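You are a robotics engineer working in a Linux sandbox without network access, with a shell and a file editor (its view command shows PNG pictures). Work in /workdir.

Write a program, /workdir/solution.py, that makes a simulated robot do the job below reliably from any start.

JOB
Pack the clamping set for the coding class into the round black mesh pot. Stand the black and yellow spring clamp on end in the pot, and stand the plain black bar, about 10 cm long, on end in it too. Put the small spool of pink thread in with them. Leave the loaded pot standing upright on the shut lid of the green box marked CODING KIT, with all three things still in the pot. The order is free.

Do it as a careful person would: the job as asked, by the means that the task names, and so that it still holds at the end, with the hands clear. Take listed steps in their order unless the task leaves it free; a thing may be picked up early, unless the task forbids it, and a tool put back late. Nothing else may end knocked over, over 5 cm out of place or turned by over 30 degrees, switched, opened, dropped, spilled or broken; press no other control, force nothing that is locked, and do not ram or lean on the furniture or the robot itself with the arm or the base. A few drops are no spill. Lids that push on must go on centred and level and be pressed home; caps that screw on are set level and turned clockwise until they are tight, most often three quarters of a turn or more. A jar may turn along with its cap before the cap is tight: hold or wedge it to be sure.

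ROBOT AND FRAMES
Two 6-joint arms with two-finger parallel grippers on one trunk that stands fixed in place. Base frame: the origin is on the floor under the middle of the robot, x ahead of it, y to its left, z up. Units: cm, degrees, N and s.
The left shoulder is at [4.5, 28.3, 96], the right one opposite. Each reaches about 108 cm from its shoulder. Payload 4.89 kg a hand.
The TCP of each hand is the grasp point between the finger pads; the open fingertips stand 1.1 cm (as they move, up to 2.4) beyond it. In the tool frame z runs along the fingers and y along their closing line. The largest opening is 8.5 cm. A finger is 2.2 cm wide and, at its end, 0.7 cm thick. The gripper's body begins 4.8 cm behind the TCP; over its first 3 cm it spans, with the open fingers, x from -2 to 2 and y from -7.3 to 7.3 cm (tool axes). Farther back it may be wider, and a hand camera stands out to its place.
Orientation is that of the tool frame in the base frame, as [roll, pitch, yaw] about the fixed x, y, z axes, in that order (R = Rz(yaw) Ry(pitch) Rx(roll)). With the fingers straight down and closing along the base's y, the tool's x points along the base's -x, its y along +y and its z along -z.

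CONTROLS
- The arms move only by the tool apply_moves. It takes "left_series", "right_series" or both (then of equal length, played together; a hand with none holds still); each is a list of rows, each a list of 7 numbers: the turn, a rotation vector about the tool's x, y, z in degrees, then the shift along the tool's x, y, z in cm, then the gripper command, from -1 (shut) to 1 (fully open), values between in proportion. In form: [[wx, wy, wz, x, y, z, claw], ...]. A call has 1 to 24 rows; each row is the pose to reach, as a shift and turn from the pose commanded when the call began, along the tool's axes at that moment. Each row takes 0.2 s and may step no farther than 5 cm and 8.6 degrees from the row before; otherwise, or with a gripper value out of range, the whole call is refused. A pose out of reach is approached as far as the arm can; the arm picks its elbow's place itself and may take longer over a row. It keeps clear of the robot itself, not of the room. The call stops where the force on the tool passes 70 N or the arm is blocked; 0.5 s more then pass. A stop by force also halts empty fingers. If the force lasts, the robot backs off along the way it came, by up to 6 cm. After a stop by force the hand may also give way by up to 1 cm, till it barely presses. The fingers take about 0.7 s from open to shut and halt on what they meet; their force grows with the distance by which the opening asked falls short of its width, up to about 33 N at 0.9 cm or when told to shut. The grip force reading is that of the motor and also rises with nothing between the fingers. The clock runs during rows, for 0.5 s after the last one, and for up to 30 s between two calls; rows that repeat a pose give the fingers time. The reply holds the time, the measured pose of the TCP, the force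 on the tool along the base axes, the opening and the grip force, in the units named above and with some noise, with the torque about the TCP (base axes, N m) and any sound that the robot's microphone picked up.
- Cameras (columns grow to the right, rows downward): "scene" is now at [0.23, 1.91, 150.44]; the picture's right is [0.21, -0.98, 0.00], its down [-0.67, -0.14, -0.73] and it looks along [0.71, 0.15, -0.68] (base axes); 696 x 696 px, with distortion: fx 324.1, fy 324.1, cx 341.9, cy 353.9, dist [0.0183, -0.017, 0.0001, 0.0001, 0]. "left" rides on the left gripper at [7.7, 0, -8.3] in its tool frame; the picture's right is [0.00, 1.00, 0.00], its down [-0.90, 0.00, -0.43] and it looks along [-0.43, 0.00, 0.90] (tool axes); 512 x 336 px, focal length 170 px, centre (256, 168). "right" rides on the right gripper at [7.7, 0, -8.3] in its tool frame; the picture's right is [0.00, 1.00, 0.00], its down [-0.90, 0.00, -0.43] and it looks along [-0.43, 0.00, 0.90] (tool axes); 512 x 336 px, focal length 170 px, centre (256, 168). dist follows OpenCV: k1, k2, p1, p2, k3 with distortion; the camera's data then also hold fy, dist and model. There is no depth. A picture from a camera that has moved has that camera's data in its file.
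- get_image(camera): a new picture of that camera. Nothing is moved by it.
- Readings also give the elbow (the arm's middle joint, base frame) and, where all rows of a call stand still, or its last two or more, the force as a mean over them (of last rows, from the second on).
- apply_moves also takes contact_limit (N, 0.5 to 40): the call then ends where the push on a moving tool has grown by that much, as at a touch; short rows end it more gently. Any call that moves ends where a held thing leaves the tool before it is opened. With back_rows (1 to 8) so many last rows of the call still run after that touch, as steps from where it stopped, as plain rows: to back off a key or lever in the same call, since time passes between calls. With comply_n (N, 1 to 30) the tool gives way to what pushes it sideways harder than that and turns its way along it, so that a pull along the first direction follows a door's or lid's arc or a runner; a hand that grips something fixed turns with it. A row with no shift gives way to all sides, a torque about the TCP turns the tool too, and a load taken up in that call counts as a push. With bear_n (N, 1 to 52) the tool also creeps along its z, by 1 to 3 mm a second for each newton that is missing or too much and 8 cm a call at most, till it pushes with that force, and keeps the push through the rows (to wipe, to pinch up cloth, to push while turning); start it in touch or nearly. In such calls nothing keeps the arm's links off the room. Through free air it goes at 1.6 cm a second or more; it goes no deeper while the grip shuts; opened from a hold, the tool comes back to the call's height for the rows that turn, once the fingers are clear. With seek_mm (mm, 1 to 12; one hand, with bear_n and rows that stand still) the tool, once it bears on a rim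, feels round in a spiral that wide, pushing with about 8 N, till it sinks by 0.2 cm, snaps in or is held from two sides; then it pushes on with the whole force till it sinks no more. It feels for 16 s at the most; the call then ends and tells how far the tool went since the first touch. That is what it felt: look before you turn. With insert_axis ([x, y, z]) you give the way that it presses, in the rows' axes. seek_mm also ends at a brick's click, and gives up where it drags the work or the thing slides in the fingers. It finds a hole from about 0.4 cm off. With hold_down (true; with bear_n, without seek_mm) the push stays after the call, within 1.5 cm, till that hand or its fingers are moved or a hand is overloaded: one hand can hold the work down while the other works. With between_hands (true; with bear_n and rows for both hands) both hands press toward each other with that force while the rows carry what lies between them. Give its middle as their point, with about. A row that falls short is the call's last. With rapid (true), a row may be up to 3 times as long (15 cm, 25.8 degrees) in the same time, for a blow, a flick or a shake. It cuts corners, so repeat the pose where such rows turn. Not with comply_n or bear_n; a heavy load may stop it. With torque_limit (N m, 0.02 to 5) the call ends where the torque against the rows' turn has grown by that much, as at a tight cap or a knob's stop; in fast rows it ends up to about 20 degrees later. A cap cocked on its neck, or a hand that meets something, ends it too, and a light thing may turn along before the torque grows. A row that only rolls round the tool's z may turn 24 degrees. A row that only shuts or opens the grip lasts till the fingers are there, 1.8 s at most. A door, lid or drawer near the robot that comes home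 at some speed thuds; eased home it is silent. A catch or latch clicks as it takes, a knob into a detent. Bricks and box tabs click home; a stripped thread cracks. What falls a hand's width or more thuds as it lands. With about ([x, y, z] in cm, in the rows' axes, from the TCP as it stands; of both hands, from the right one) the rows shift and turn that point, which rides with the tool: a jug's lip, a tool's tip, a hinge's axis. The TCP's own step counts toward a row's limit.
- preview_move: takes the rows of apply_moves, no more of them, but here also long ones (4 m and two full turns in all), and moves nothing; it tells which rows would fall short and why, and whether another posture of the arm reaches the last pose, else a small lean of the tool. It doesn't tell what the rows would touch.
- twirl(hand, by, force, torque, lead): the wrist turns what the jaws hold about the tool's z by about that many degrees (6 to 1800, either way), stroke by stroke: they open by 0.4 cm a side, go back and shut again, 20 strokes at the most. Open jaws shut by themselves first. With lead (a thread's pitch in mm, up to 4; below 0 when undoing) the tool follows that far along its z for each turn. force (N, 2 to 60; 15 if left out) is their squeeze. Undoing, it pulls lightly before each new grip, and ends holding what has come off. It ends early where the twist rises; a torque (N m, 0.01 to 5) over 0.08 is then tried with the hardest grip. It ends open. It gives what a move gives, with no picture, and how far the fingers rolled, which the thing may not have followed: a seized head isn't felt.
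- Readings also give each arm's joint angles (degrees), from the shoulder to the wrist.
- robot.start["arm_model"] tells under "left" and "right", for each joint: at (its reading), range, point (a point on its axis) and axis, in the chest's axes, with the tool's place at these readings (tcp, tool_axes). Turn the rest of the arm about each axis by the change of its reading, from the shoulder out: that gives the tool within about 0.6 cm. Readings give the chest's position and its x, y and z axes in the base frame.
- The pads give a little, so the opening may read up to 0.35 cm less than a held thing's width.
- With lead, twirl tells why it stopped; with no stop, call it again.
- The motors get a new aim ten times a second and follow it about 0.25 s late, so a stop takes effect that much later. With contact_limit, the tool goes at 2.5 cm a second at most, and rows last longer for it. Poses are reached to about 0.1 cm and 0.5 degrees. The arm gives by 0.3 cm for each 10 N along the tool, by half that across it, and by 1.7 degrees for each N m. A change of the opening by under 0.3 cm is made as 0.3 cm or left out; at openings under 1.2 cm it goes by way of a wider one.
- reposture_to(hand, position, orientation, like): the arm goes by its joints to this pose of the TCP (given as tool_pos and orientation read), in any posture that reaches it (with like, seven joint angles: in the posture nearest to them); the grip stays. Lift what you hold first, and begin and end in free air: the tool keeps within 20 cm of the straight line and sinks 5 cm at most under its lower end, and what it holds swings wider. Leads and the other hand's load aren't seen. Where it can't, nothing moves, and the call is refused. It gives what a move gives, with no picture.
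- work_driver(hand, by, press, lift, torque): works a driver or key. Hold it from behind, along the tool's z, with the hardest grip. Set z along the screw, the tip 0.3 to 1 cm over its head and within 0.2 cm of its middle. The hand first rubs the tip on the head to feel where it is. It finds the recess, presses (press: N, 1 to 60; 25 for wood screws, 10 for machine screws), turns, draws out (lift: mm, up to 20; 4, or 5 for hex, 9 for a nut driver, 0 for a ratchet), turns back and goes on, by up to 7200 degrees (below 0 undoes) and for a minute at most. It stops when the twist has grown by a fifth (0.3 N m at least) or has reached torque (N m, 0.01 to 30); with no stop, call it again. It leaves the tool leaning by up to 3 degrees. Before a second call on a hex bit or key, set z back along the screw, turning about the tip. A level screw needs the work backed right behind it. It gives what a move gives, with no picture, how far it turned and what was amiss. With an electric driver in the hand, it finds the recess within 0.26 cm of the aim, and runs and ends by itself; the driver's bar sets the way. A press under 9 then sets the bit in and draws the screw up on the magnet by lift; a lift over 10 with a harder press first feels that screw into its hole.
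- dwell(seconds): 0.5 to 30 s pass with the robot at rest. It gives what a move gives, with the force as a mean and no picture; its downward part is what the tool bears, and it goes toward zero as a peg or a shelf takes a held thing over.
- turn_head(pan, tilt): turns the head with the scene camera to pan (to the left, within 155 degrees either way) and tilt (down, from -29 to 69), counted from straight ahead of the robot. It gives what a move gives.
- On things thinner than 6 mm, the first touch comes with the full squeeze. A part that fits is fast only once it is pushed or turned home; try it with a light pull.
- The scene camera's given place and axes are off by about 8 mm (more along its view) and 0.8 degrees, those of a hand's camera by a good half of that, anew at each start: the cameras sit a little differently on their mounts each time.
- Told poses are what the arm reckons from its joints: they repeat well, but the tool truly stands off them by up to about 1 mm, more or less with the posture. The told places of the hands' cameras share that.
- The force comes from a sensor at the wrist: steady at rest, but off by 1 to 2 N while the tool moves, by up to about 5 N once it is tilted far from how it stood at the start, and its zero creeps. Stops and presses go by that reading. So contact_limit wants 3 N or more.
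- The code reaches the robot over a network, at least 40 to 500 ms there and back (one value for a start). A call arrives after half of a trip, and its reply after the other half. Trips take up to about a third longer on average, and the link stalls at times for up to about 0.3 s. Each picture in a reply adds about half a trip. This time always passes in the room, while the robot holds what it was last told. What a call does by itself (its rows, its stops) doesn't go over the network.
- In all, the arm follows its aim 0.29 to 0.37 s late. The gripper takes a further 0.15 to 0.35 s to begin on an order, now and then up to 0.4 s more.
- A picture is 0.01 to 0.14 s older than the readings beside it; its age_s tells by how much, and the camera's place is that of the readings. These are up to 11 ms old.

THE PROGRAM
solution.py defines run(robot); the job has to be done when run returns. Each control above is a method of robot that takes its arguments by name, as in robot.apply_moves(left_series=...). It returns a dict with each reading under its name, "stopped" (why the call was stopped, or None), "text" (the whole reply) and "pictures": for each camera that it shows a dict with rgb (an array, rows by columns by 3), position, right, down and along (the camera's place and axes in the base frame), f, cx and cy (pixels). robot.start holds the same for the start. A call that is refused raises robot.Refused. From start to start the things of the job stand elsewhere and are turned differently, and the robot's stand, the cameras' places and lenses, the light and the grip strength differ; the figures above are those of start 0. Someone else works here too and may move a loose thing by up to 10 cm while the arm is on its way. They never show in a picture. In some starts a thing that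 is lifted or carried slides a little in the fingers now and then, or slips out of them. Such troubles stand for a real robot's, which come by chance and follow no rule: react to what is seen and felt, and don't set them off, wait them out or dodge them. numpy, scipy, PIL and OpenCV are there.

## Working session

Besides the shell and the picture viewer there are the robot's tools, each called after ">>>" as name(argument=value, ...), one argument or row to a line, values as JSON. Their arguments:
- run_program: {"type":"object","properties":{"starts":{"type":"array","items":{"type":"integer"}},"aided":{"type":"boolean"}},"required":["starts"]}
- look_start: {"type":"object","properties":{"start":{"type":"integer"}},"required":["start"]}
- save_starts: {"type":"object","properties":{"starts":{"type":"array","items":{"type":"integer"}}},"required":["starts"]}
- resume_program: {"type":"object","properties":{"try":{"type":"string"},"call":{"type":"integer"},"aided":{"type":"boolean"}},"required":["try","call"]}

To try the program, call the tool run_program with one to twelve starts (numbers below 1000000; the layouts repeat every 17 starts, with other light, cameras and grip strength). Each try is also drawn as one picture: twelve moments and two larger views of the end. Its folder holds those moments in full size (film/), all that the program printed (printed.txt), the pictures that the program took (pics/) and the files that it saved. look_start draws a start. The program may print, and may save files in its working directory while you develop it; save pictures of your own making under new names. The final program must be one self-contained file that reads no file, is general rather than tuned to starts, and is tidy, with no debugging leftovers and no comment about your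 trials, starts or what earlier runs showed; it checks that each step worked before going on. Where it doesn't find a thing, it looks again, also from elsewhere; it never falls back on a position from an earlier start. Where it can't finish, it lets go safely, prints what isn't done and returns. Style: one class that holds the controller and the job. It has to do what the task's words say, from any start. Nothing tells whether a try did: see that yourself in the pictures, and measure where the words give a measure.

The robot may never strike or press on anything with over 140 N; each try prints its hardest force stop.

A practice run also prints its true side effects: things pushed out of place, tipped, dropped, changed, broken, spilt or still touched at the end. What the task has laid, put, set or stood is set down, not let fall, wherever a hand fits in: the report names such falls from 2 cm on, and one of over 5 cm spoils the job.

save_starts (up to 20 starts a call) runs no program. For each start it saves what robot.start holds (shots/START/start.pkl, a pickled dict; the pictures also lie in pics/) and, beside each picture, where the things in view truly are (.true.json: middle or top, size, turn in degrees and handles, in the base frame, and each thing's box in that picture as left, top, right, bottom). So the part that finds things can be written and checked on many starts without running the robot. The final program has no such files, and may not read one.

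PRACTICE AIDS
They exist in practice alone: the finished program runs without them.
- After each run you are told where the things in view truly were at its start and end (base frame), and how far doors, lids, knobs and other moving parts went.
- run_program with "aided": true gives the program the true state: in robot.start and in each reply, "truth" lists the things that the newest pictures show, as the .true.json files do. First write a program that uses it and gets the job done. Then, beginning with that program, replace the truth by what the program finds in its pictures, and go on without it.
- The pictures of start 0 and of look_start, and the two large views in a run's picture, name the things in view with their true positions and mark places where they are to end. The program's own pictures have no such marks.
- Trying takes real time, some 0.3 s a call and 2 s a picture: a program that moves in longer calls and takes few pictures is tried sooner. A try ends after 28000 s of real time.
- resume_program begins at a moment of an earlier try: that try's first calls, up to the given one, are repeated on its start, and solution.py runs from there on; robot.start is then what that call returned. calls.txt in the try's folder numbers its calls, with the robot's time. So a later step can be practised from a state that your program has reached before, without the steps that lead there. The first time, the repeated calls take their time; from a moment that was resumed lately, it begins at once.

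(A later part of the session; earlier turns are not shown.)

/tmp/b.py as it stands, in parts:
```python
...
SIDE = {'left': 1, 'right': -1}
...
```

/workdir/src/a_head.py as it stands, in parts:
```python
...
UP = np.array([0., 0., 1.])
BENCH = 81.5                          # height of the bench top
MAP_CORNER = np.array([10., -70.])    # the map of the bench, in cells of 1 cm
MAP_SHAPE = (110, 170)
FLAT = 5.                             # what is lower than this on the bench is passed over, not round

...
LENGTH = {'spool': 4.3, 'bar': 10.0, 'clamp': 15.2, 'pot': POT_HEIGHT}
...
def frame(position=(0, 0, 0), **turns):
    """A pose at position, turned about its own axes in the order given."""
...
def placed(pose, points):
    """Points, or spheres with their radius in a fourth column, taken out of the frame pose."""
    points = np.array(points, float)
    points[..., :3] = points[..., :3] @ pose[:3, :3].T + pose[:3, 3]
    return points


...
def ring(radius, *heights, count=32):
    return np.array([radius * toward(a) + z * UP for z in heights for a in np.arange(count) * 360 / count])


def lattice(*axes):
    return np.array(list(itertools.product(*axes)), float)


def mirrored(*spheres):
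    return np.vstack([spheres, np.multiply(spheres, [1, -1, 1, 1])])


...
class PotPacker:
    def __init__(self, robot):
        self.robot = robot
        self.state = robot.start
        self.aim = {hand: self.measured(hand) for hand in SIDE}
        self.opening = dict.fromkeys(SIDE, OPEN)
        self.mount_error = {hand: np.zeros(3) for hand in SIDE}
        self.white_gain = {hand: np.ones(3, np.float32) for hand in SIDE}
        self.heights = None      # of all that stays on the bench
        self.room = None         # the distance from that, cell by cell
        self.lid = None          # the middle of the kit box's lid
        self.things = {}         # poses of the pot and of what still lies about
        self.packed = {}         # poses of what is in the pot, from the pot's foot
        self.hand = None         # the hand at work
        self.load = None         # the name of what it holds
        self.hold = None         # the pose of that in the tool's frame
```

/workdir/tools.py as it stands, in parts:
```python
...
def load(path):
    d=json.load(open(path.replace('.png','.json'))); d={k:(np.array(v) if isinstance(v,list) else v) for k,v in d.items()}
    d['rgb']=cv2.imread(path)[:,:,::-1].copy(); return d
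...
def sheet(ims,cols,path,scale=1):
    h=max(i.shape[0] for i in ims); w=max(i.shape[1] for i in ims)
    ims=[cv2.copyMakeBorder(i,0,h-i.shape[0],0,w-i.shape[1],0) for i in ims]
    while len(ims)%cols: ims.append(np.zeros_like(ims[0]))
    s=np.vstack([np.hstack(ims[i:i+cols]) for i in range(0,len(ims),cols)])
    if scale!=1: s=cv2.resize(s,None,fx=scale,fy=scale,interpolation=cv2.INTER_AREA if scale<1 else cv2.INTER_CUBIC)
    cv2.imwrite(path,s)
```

```bash
cd /workdir && cat > src/d_vision.py <<'EOF'

    # ------------------------------------------------------------------ pictures

    def picture(self):
        return self.robot.get_image(camera=self.hand)['pictures'][self.hand]

    def look(self):
        return self.prepare(self.picture())

    def prepare(self, picture):
        """A picture of the hand at work, with the camera's place corrected and the tones sorted out."""
        axes = np.array([picture['right'], picture['down'], picture['along']])
        view = {'axes': axes, 'position': picture['position'] + self.mount_error[self.hand] @ axes,
                'f': picture['f'], 'centre': np.array([picture['cx'], picture['cy']]) - 0.5, 'rgb': picture['rgb']}
        rgb = cv2.GaussianBlur(picture['rgb'].astype(np.float32), (0, 0), 0.6) * self.white_gain[self.hand]
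        red, green, blue = cv2.split(rgb)
        grey = (red + green + blue) / 3
        view['light'] = np.minimum(grey / np.float32(np.percentile(grey[:200], 85) + 1), 1.5)
        view['dark'] = 1 - np.minimum(view['light'], 1)
        view['colour'] = np.ptp(rgb, axis=2) / (grey + 20)
        view['yellow'] = np.clip((np.minimum(green, 3 * red - 2.2 * green) - blue) / (red + 20) * 4 - 0.7, 0, 1)
        view['pink'] = np.clip(np.minimum(red - green, 4 * (blue - green) + 0.15 * red) / (red + 10) * 3.5 - 0.25, 0, 1)
        return view

    @staticmethod
    def project(view, points):
        local = (points - view['position']) @ view['axes'].T
        return (view['centre'] + view['f'] * local[..., :2] / np.maximum(local[..., 2:], 0.1)).astype(np.float32)

    @staticmethod
    def sample(image, pixels):
        return cv2.remap(image, pixels.astype(np.float32), None, cv2.INTER_LINEAR, borderMode=cv2.BORDER_REPLICATE)

    @staticmethod
    def in_sight(pixels):
        """Whether these pixels lie in the picture and clear of the open gripper."""
        aside = np.abs(pixels[..., 0] - 255.5)
        lowest = np.interp(aside, [0, 40, 50, 90, 130, 256], [280, 280, 190, 190, 240, 265])
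        return (aside < 255) & (pixels[..., 1] > 0) & (pixels[..., 1] < lowest)

    def outline(self, view, corners, spacing=3.):
        """Points in space along the outline of a convex part, and their outward normals in the picture."""
        pixels = self.project(view, corners)
        hull = cv2.convexHull(pixels, returnPoints=False)[:, 0]
        sides = np.roll(pixels[hull], -1, 0) - pixels[hull]
        lengths = np.linalg.norm(sides, axis=1) + 1e-6
        count = int(np.clip(lengths.sum() / spacing, 6, 70))
        along = np.interp((np.arange(count) + 0.5) / count * lengths.sum(),
                          np.r_[0, np.cumsum(lengths)], np.arange(len(hull) + 1))
        side, share = along.astype(int), (along % 1)[:, None]
        points = corners[hull[side]] * (1 - share) + corners[np.roll(hull, -1)[side]] * share
        return points, sides[side][:, ::-1] * [1, -1] / lengths[side, None]

    def contrast(self, view, tone, points, normals, reach):
        """By how much the tone is stronger just inside the outline than just outside it."""
        pixels = self.project(view, points)
        return self.sample(view[tone], pixels - reach * normals) - self.sample(view[tone], pixels + reach * normals)

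    def fit(self, view, name, pose, pivot, spread):
        """Move a thing's pose till its outlines lie on the picture's edges.

        The pose may shift and turn in the axes of pivot; spread tells how far that is to be expected
        (three shifts, three turns). Returns the pose and each part's share of outline that was found.
        """
        spread = np.array(spread, float)
        random = np.random.default_rng(0)
        held = np.linalg.inv(pivot) @ pose
        best, scatter = np.zeros(6), np.eye(6)

        def pivots(draws):
            moves = np.tile(np.eye(4), (len(draws), 1, 1))
            moves[:, :3, :3] = Rotation.from_rotvec(draws[:, 3:] * spread[3:], degrees=True).as_matrix()
            moves[:, :3, 3] = draws[:, :3] * spread[:3]
            return pivot @ moves

        def scores(draws, reach):
            now, tried = pivots(best[None])[0], pivots(draws)
            for tone, corners in OUTLINES[name]:
                points, normals = self.outline(view, placed(now @ held, corners))
                points = placed(np.linalg.inv(now), points) @ tried[:, :3, :3].transpose(0, 2, 1)
                yield self.contrast(view, tone, points + tried[:, None, :3, 3], normals, reach)

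        for reach, count in ((4, 3000), (3, 1000), (2, 600), (2, 600), (1.5, 600), (1.5, 600), (1.2, 600), (1.2, 600)):
            draws = best + random.standard_normal((count, 6)) @ scatter
            draws[0] = best
            merit = np.hstack(list(scores(draws, reach))).mean(1) - 0.002 * (draws ** 2).sum(1)
            elite = draws[np.argsort(-merit)[:25]]
            best = elite[0]
            scatter = 1.3 * np.linalg.cholesky((elite - best).T @ (elite - best) / 25 + 1e-5 * np.eye(6)).T
        found = [float((part > 0.15).mean()) for part in scores(best[None], 2)]
        return pivots(best[None])[0] @ held, found

    def calibrate(self, pictures, pose):
        """Take the camera's colour cast from the bench, and its true place from the open fingertips.

        The last of the pictures was taken with the tool at pose.
        """
        colours = []
        for picture in pictures:
            pixels = self.project(self.prepare(picture), lattice(range(54, 70), range(-26, 50), [BENCH]))
            colours.extend(self.sample(picture['rgb'], pixels[self.in_sight(pixels)][None])[0].astype(np.float32))
        grey = np.mean(colours, axis=1)
        bench = np.median(np.array(colours)[(grey > np.percentile(grey, 30)) & (grey < np.percentile(grey, 80))], axis=0)
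        self.white_gain[self.hand] = bench.mean() / bench
        view = self.prepare(dict(pictures[-1], rgb=np.max([picture['rgb'] for picture in pictures], axis=0)))
        seen, found = self.fit(view, 'pads', pose, pose, (0.5, 0.5, 0.5, 0, 0, 0))
        self.mount_error[self.hand] += view['axes'] @ (pose[:3, 3] - seen[:3, 3])
        return np.mean(found) > 0.25

    # ------------------------------------------------------------------ the bench as a whole

    def plan_view(self, views, tone, height, rank=0.5):
        """The tone on a level plane, in half cells of the map; rank picks among what the views show there."""
        xs, ys = np.meshgrid(*(c + np.arange(0, n, 0.5) for c, n in zip(MAP_CORNER, MAP_SHAPE)), indexing='ij')
        layers = []
        for view in views:
            pixels = self.project(view, np.dstack([xs, ys, np.full_like(xs, height)]))
            layers.append(np.where(self.in_sight(pixels), self.sample(view[tone], pixels), np.inf))
        count = np.isfinite(layers).sum(0)
        chosen = np.take_along_axis(np.sort(layers, axis=0), np.rint((count - 1) * rank).astype(int)[None], 0)[0]
        return np.where(count > 0, chosen, 0).astype(np.float32)

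    def search(self, name, views):
        """The likeliest pose of a thing on the bench, and how well the views bear it out (0 to 1)."""
        planes = {}

        def tone(kind, height, points, yaw=0):
            if (kind, height) not in planes:
                plane = self.plan_view(views, kind, BENCH + height, 0.7 if kind == 'light' else 0.5)
                planes[kind, height] = np.pad(plane, 24, mode='edge')
            plane = planes[kind, height]
            cells = np.rint(placed(frame(z=yaw), points)[:, :2] * 2).astype(int) + 24
            return sum(plane[i:i + plane.shape[0] - 48, j:j + plane.shape[1] - 48] for i, j in cells) / len(cells)

        def black(height, inside, outside, yaw=0):
            """How much darker all parts inside are than the parts outside, bar the darkest of those."""
            body = np.max([tone('light', height, part, yaw) for part in inside], axis=0)
            around = np.sort([tone('light', height, part, yaw) for part in outside], axis=0)[:2].mean(0)
            return (around - body) / (around + 0.1) * np.clip(2.5 - 5 * body, 0, 1)

        def spool(_):
            around = ring(4.5, 0, count=16)
            return tone('pink', 1.4, ring(0.5, 0, count=4)) - 3 * tone('pink', 1.4, around) - 6 * tone('yellow', 1.4, around)

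        def pot(_):
            return black(0.6, [ring(1.5, 0, count=8), *np.split(ring(3.2, 0, count=16), 4)], np.split(ring(5.2, 0), 4))

        def bar(yaw):
            inside = [lattice(xs, [0], [0]) for xs in ((-4, -3), (-1.5, 0, 1.5), (3, 4))]
            sides = [lattice(xs, [y], [0]) for xs in ((-4, -2.5, -1), (1, 2.5, 4)) for y in (-2, 2)]
            return black(1.2, inside, sides + [lattice([x], (-0.5, 0.5), [0]) for x in (-6.2, 6.2)], yaw)

        def clamp(yaw):
            tips = [tone('yellow', 1.8, lattice(xs, [y], [0]), yaw) for xs, y in
                    (((-7, -6.2), 0), ((4.3, 5.4, 6.5), 4.05), ((4.3, 5.4, 6.5), -4.05))]
            arms = lattice((-3.5, -1.5, 0.5, 2), (-2.1, 2.1), [0])
            gap = lattice((4.5, 6, 7.5), (-1, 1), [0])
            shade = np.clip(6 * (tone('dark', 1.8, arms, yaw) - tone('dark', 1.8, gap, yaw)), 0, 1)
            return (np.min(tips, axis=0) - 2 * tone('yellow', 1.8, np.vstack([arms, gap]), yaw)) * shade

        score, yaws = {'spool': (spool, [0]), 'pot': (pot, [0]),
                       'bar': (bar, range(0, 180, 6)), 'clamp': (clamp, range(0, 360, 5))}[name]
        maps = np.array([score(yaw) for yaw in yaws])
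        self.maps = maps
        turn, i, j = np.unravel_index(np.argmax(maps), maps.shape)
        middle = np.r_[MAP_CORNER + [i / 2, j / 2], BENCH]
        pose = frame(middle) if len(yaws) == 1 else self.lying(name, middle, yaws[turn])
        return pose, float(maps[turn, i, j])

    @staticmethod
    def lying(name, middle, yaw):
        """The pose of a thing that lies on the bench with its top end toward yaw."""
        return frame([*middle[:2], BENCH + HALF_DEPTH[name]], z=yaw, y=90) @ frame([0, 0, -LENGTH[name] / 2])

    def stereo_heights(self, views):
        """Heights over the bench, from a row of views that the camera took going sideways."""
        matcher = cv2.StereoSGBM_create(0, 96, 5, P1=200, P2=800, disp12MaxDiff=1, preFilterCap=31, uniquenessRatio=12,
                                        speckleWindowSize=60, speckleRange=1, mode=cv2.STEREO_SGBM_MODE_HH)
        votes = np.zeros((*MAP_SHAPE, 50), int)
        for first, second in zip(views[1:], views):
            base = second['position'] - first['position']
            axes = Rotation.align_vectors([[1, 0, 0], [0, 0, 1]], [base, first['axes'][2]], [np.inf, 1])[0].as_matrix()
            lens = np.array([[first['f'], 0, first['centre'][0]], [0, first['f'], first['centre'][1]], [0, 0, 1]])
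            pair = []
            for view in (first, second):
                image = (255 * (cv2.GaussianBlur(view['rgb'], (0, 0), 0.7) / 255) ** 0.6).astype(np.uint8)
                image = cv2.warpPerspective(image, lens @ axes @ view['axes'].T @ np.linalg.inv(lens), image.shape[1::-1])
                pair.append(cv2.copyMakeBorder(image, 0, 0, 96, 0, cv2.BORDER_REPLICATE))
            disparity = matcher.compute(*pair)[:, 96:] / 16
            bare = (ndimage.maximum_filter(first['dark'], 3) < 0.45) & (first['colour'] < 0.1)
            rows, columns = np.nonzero((disparity > 12) & ~bare)
            shift = disparity[rows, columns]
            valid = self.in_sight(np.c_[columns, rows]) & self.in_sight(np.c_[columns - shift, rows])
            rays = np.c_[columns, rows, np.ones_like(rows)] @ np.linalg.inv(lens).T @ axes
            points = first['position'] + rays * (first['f'] * np.linalg.norm(base) / shift)[:, None]
            cells = np.rint(points - [*MAP_CORNER, BENCH]).astype(int)
            hit = np.zeros(votes.shape, bool)
            hit[tuple(cells[valid & ((cells >= 0) & (cells < votes.shape)).all(1)].T)] = True
            votes += ndimage.maximum_filter(hit, (1, 1, 3))
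        heights = ((votes >= 2) * (np.arange(50) - 0.5)).max(2)
        return ndimage.grey_opening(ndimage.grey_closing(heights, (2, 2)), (2, 2))
EOF
cat > t_vis.py <<'EOF'
import glob, sys, time
from tools import *
exec(''.join(open(f).read() for f in sorted(glob.glob('src/[a-y]_*.py'))))
NAMES={'spool':'thread spool','pot':'pen pot','bar':'black spacer bar','clamp':'spring clamp'}
class Fake:
    start={h+k:v for h in SIDE for k,v in (('_tool_pos',[30,52*SIDE[h],122]),('_orientation',[180,0,180]))}
def toolpose(p):
    M=np.array([[0,1,0],[-0.9026,0,-0.4305],[-0.4305,0,0.9026]]); R=np.array([p['right'],p['down'],p['along']]).T@M
    T=np.eye(4); T[:3,:3]=R; T[:3,3]=p['position']-R@[7.7,0,-8.35]; return T
def truepose(n,t):
    if n in('spool','pot'): return frame([*t['centre'][:2],t['foot_top_z'][0]])
    if n=='bar': return PotPacker.lying(n,t['centre'],t['yaw']+90)
    return PotPacker.lying(n,placed(frame(t['centre'],z=t['yaw']),[0,-1.95,0]),t['yaw']+180)
def overlay(j,v,name,pose,sc=3,half=70):
    im=cv2.resize((255*(v['rgb'][:,:,::-1]/255.)**.7).astype(np.uint8),None,fx=sc,fy=sc,interpolation=cv2.INTER_CUBIC); allp=[]
    for tone,c in OUTLINES[name]:
        P,N=j.outline(v,placed(pose,c)); p=j.project(v,P); allp.append(p)
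        for q in p: cv2.circle(im,tuple(int(a) for a in (q+.5)*sc),1,(0,0,255) if tone!='pink' else (0,255,0),-1)
    m=(np.vstack(allp).min(0)+np.vstack(allp).max(0))/2
    return cv2.getRectSubPix(im,(int(2*half*sc),int(2*half*sc)),tuple(float(a) for a in m*sc))
def setup(d):
    L=pickle.load(open(d+'/log.pkl','rb')); j=PotPacker(Fake); T={}
    for t,c,r in L: T.update({x['name']:x for x in r['truth']})
    for h in SIDE:
        j.hand=h; P=[r['pictures'][c] for t,c,r in L if t=='A' and c==h]; assert j.calibrate(P,toolpose(P[-1]))
    V=[]
    for t,c,r in L: j.hand=c; V.append(j.prepare(r['pictures'][c]))
    return j,V,T
if __name__=='__main__':
  out=[]
  for d in sorted(glob.glob('runs/007_*')):
    j,V,T=setup(d)
    for VV in (V,V[:9]):
      for n in NAMES:
        t0=time.time(); p,s=j.search(n,VV); tp=truepose(n,T[NAMES[n]]); mid=[0,0,LENGTH[n]/2]
        m=j.maps.max(0); i,k=np.unravel_index(m.argmax(),m.shape); m[max(i-16,0):i+16,max(k-16,0):k+16]=0
        i,k=np.unravel_index(m.argmax(),m.shape)
        print(' ',n,np.round(placed(p,mid)-placed(tp,mid),1)[:2],round(np.degrees(np.arccos(np.clip(abs(p[:3,2]@tp[:3,2]),-1,1)))),'%.2f/%.2f'%(s,m.max()),(int(10+i/2),int(k/2-70)),end='')
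      print(' %.1f'%(time.time()-t0))
    H=j.stereo_heights(V[:9])
    out.append(cv2.resize(cv2.applyColorMap(np.clip(H[:25:-1,::-1]*7,0,255).astype(np.uint8),cv2.COLORMAP_TURBO),None,fx=3,fy=3,interpolation=0))
  sheet(out,3,'v/a.png')
EOF
python3 t_vis.py
```

```text
  spool [-0.5  0.7] 0 0.98/0.04 (97, 52)  pot [ 0.1 -0.1] 0 0.46/0.37 (110, 3)  bar [-0.5  0.5] 1 0.70/0.52 (109, -27)  clamp [-0.5 -0.3] 1 0.61/0.24 (52, -59) 0.8
  spool [-0.5  0.7] 0 1.00/0.04 (97, 52)  pot [ 0.1 -0.1] 0 0.49/0.37 (110, 3)  bar [-0.5  0.5] 1 0.71/0.53 (77, -68)  clamp [-0.5 -0.3] 1 0.61/0.25 (51, -59) 0.6
  spool [ 0.  -0.2] 0 0.93/0.01 (103, 59)  pot [ 0.7 -0.2] 0 0.56/0.27 (87, -8)  bar [ 0.3 -0.2] 3 0.71/0.62 (83, -62)  clamp [0.2 0.2] 1 0.51/0.25 (57, -54) 0.7
  spool [0.  0.3] 0 0.87/0.10 (59, -64)  pot [ 0.7 -0.2] 0 0.57/0.27 (87, -10)  bar [ 0.3 -0.2] 3 0.73/0.60 (82, -61)  clamp [0.2 0.2] 1 0.60/0.23 (57, -54) 0.6
  spool [0.1 1.2] 0 0.95/0.03 (54, -59)  pot [0.3 0.4] 0 0.63/0.33 (105, 1)  bar [  8.1 -69.6] 37 0.60/0.51 (70, 14)  clamp [0.6 0.4] 2 0.72/0.29 (51, -48) 0.6
  spool [0.1 1.2] 0 0.94/0.02 (54, -59)  pot [0.3 0.9] 0 0.63/0.33 (105, 1)  bar [  7.1 -68.6] 37 0.57/0.54 (86, 78)  clamp [0.6 0.4] 2 0.75/0.36 (53, -49) 0.6
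  spool [-0.1  0.1] 0 0.84/0.13 (101, 56)  pot [ 1.  -0.5] 0 0.49/0.25 (87, -10)  bar [-0.5  0.8] 2 0.68/0.64 (82, -61)  clamp [ 0.4 -0.2] 3 0.45/0.25 (56, -55) 0.7
  spool [-0.1  0.1] 0 0.57/0.13 (59, -65)  pot [ 1.  -0.5] 0 0.49/0.24 (87, -6)  bar [ 0.  -0.2] 4 0.66/0.57 (82, -62)  clamp [-0.1 -0.2] 2 0.40/0.25 (57, -55) 0.5
  spool [-1.   0.1] 0 0.40/0.00 (97, 57)  pot [-0.4 -0.1] 0 0.52/0.27 (81, -9)  bar [-0.8  0.2] 1 0.73/0.69 (76, -60)  clamp [-0.5  0.1] 2 0.56/0.27 (51, -54) 0.8
  spool [-0.5  0.6] 0 0.21/0.02 (54, -65)  pot [ 0.1 -0.1] 0 0.52/0.26 (81, -9)  bar [-0.8  0.2] 1 0.71/0.58 (76, -61)  clamp [-0.5 -0.4] 2 0.54/0.25 (52, -54) 0.6
  spool [0. 0.] 0 1.00/0.06 (92, 62)  pot [ 0.  -0.2] 0 0.63/0.33 (77, -3)  bar [ 12.  -52.3] 71 0.66/0.65 (60, -5)  clamp [ 0.5 -0.8] 2 0.65/0.31 (48, -50) 0.7
  spool [0.  0.5] 0 0.96/0.06 (93, 62)  pot [ 0.5 -0.2] 0 0.62/0.32 (77, -4)  bar [0.5 0.2] 7 0.68/0.45 (58, -39)  clamp [ 0.5 -0.8] 2 0.74/0.37 (48, -50) 0.6
  spool [0.6 0.6] 0 0.87/0.01 (103, 54)  pot [0.5 0.3] 0 0.62/0.30 (88, -15)  bar [0.1 1.2] 2 0.58/0.53 (83, -66)  clamp [ 0.7 -0.1] 4 0.62/0.17 (57, -59) 0.8
  spool [0.6 0.6] 0 0.77/0.01 (103, 54)  pot [0.5 0.3] 0 0.62/0.30 (88, -14)  bar [0.6 0.7] 2 0.61/0.56 (83, -67)  clamp [ 0.7 -0.1] 4 0.62/0.23 (57, -59) 0.5
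  spool [-1.1  0.4] 0 0.96/0.05 (101, 57)  pot [-0.5  0.1] 0 0.51/0.24 (83, 11)  bar [-0.9  0.2] 3 0.71/0.64 (80, -60)  clamp [-1.3 -0.5] 1 0.54/0.32 (56, -54) 0.6
  spool [-1.1 -0.1] 0 0.81/0.05 (101, 57)  pot [-0.5  0.1] 0 0.50/0.20 (111, -2)  bar [-0.4  0.2] 3 0.71/0.63 (80, -61)  clamp [-1.3  0. ] 1 0.54/0.32 (56, -54) 0.5
```

View /workdir/v/a.png

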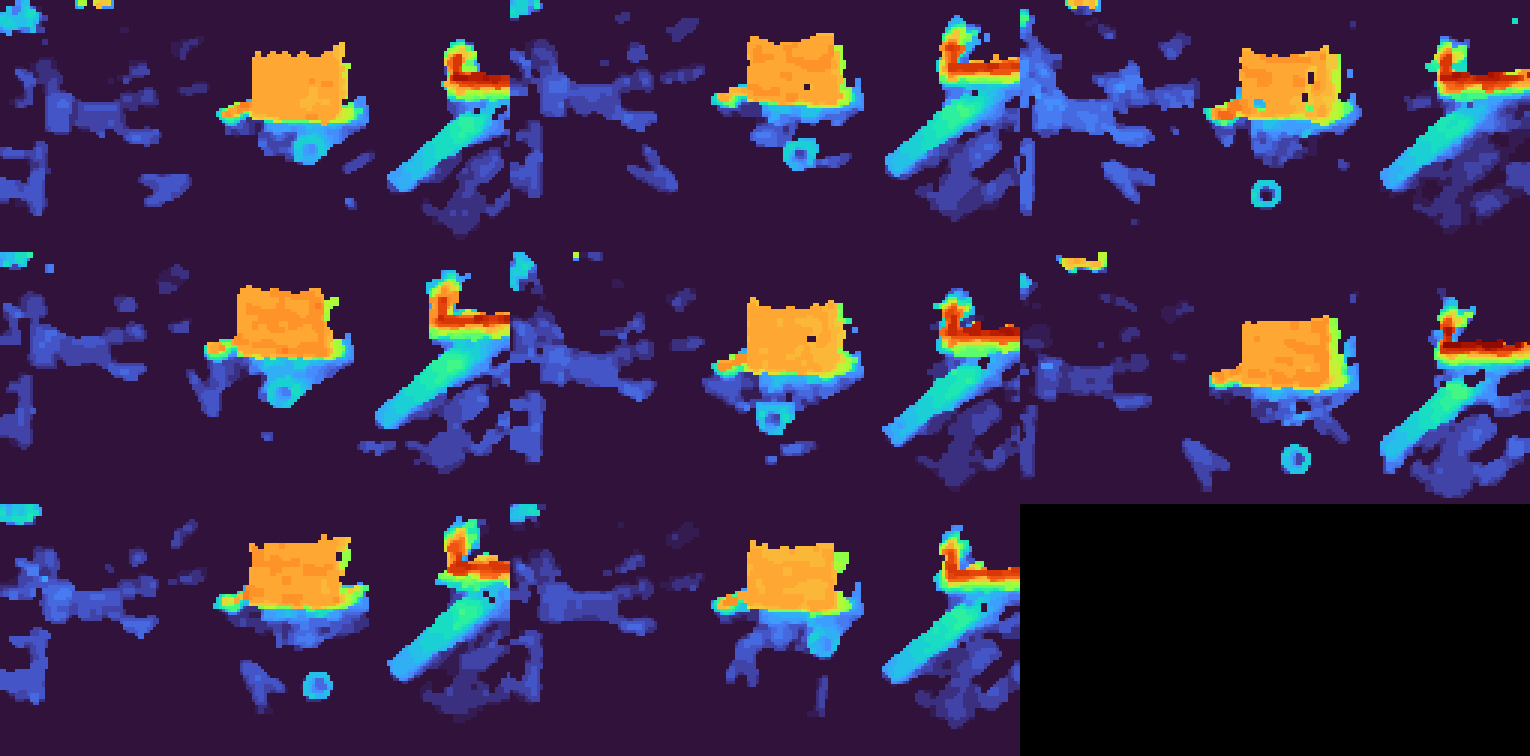

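```bash
cd /workdir && python3 - <<'EOF'
s=open('src/d_vision.py').read()
s=s.replace("""            bare = (ndimage.maximum_filter(first['dark'], 3) < 0.45) & (first['colour'] < 0.1)
            rows, columns = np.nonzero((disparity > 12) & ~bare)
""","""            rows, columns = np.nonzero(disparity > 12)
""")
s=s.replace("""            hit = np.zeros(votes.shape, bool)
""","""            shade = np.where(cells[:, 2] < 12, 0.75, 0.3)    # the bare bench gives false matches
            valid &= (first['dark'][rows, columns] > shade) | (first['colour'][rows, columns] > 0.13)
            hit = np.zeros(votes.shape, bool)
""")
s=s.replace("""            return tone('pink', 1.4, ring(0.5, 0, count=4)) - 3 * tone('pink', 1.4, around) - 6 * tone('yellow', 1.4, around)""",
"""            return tone('pink', 1, ring(0.5, 0, count=4)) - 3 * tone('pink', 1, around) - 6 * tone('yellow', 1, around)""")
s=s.replace("""0.7 if kind == 'light' else 0.5)""","""0.5 if kind == 'dark' else 0.7)""")
s=s.replace("""        xs, ys = np.meshgrid(*(c + np.arange(0, n, 0.5) for c, n in zip(MAP_CORNER, MAP_SHAPE)), indexing='ij')
        layers = []
        for view in views:
            pixels = self.project(view, np.dstack([xs, ys, np.full_like(xs, height)]))
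""","""        points = map_points(0.5) + height * UP
        layers = []
        for view in views:
            pixels = self.project(view, points)
""")
s=s.replace("self.plan_view(views, kind, BENCH + height,","self.plan_view(views, kind, height,")
s=s.replace("""        maps = np.array([score(yaw) for yaw in yaws])
        self.maps = maps
        turn, i, j = np.unravel_index(np.argmax(maps), maps.shape)
        middle = np.r_[MAP_CORNER + [i / 2, j / 2], BENCH]
""","""        points = map_points(0.5)
        beyond = np.maximum(np.abs(points[..., :2] - WORK_MIDDLE) - WORK_SPAN, 0)
        prior = np.exp(-np.sum(beyond ** 2, axis=2) / 300)
        for place in self.doubted[name]:
            prior[np.linalg.norm(points[..., :2] - place[:2], axis=2) < 3] *= 0.6
        maps = np.array([score(yaw) for yaw in yaws]) * prior
        self.maps = maps
        turn, i, j = np.unravel_index(np.argmax(maps), maps.shape)
        middle = points[i, j]
""")
open('src/d_vision.py','w').write(s)
s=open('src/a_head.py').read()
s=s.replace("""def mirrored(""","""def map_points(cell):
    xs, ys = np.meshgrid(*(c + np.arange(0, n, cell) for c, n in zip(MAP_CORNER, MAP_SHAPE)), indexing='ij')
    return np.dstack([xs, ys, np.full_like(xs, BENCH)])


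def mirrored(""")
s=s.replace("""FLAT = 5. ""","""WORK_MIDDLE, WORK_SPAN = (62, 15), (20, 50)    # the part of it where the things are looked for first
FLAT = 5. """)
s=s.replace("""        self.hand = None ""","""        self.doubted = {name: [] for name in LENGTH}    # places where a close look found nothing
        self.hand = None """)
open('src/a_head.py','w').write(s)
EOF
python3 t_vis.py
```

```text
  spool [0.  0.2] 0 1.00/0.02 (98, 53)  pot [ 0.1 -0.1] 0 0.46/0.24 (81, -15)  bar [-0.5  0.5] 1 0.70/0.41 (55, 42)  clamp [-0.5 -0.8] 1 0.62/0.09 (44, -45) 0.8
  spool [0.  0.2] 0 1.00/0.03 (98, 52)  pot [ 0.1 -0.1] 0 0.49/0.25 (81, -15)  bar [-0.5  0.5] 1 0.71/0.34 (59, 45)  clamp [-0.5 -0.3] 1 0.64/0.08 (44, -45) 0.6
  spool [0.5 0.3] 0 0.97/0.01 (100, 58)  pot [ 0.7 -0.2] 0 0.56/0.24 (87, -8)  bar [ 0.3 -0.2] 3 0.71/0.34 (90, 70)  clamp [0.2 0.2] 1 0.82/0.26 (49, -40) 0.8
  spool [ 0.5 -0.2] 0 0.97/0.02 (82, 64)  pot [ 0.7 -0.2] 0 0.57/0.25 (87, -10)  bar [ 0.3 -0.2] 3 0.73/0.34 (90, 70)  clamp [ 0.2 -0.3] 1 0.85/0.38 (49, -41) 0.7
  spool [0.1 1.2] 0 1.00/0.01 (99, 63)  pot [0.3 0.4] 0 0.63/0.31 (82, -3)  bar [0.6 0.9] 5 0.51/0.32 (75, 64)  clamp [0.6 0.4] 2 0.83/0.29 (56, -37) 0.7
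  spool [0.1 1.2] 0 1.00/0.01 (99, 63)  pot [0.3 0.9] 0 0.63/0.29 (82, -4)  bar [0.6 0.9] 5 0.52/0.40 (62, 65)  clamp [0.6 0.4] 2 0.80/0.25 (56, -36) 0.5
  spool [-0.1  0.1] 0 1.00/0.04 (101, 57)  pot [ 1.  -0.5] 0 0.49/0.23 (87, -10)  bar [-0.5  0.8] 2 0.68/0.26 (79, 57)  clamp [0.4 0.3] 2 0.60/0.17 (48, -42) 0.7
  spool [0.4 0.1] 0 0.97/0.04 (101, 57)  pot [ 1.  -0.5] 0 0.49/0.22 (87, -6)  bar [ 0.  -0.2] 4 0.66/0.28 (48, -45)  clamp [-0.1 -0.2] 2 0.59/0.34 (49, -41) 0.6
  spool [-0.5  0.6] 0 0.96/0.01 (77, 64)  pot [-0.4 -0.1] 0 0.52/0.27 (81, -9)  bar [-0.8  0.2] 1 0.73/0.36 (84, 69)  clamp [-0.5 -0.4] 2 0.61/0.15 (56, -41) 0.7
  spool [-0.5  0.6] 0 0.95/0.02 (98, 58)  pot [ 0.1 -0.1] 0 0.52/0.26 (81, -9)  bar [-0.8  0.2] 1 0.71/0.31 (75, 27)  clamp [-0.5 -0.4] 2 0.63/0.14 (44, -40) 0.6
  spool [ 0.  -0.5] 0 1.00/0.06 (93, 63)  pot [ 0.  -0.2] 0 0.63/0.33 (77, -3)  bar [0.  0.2] 1 0.65/0.40 (57, -39)  clamp [-0.  -0.8] 2 0.79/0.17 (48, -50) 0.7
  spool [ 0.  -0.5] 0 1.00/0.06 (93, 63)  pot [ 0.5 -0.2] 0 0.62/0.32 (77, -4)  bar [0.5 0.2] 7 0.68/0.42 (58, -39)  clamp [ 0.5 -0.8] 2 0.78/0.17 (44, -43) 0.5
  spool [0.6 0.6] 0 0.96/0.02 (90, 59)  pot [0.5 0.3] 0 0.62/0.27 (88, -15)  bar [0.1 1.2] 2 0.58/0.33 (61, 11)  clamp [ 0.2 -0.1] 4 0.70/0.22 (49, -45) 0.7
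  spool [0.6 0.6] 0 0.91/0.02 (90, 59)  pot [0.5 0.3] 0 0.62/0.26 (88, -14)  bar [0.6 0.7] 2 0.61/0.27 (62, 12)  clamp [0.7 0.4] 4 0.68/0.22 (50, -45) 0.5
  spool [-0.6 -0.1] 0 0.99/0.03 (81, 63)  pot [-0.5  0.1] 0 0.51/0.24 (83, 11)  bar [-0.9  0.2] 3 0.71/0.36 (89, 69)  clamp [-1.3  0. ] 1 0.70/0.34 (48, -41) 0.7
  spool [-1.1  0.4] 0 0.94/0.03 (81, 64)  pot [-0.5  0.1] 0 0.50/0.19 (85, -3)  bar [-0.4  0.2] 3 0.71/0.36 (89, 69)  clamp [-1.3  0. ] 1 0.70/0.35 (48, -40) 0.5
```

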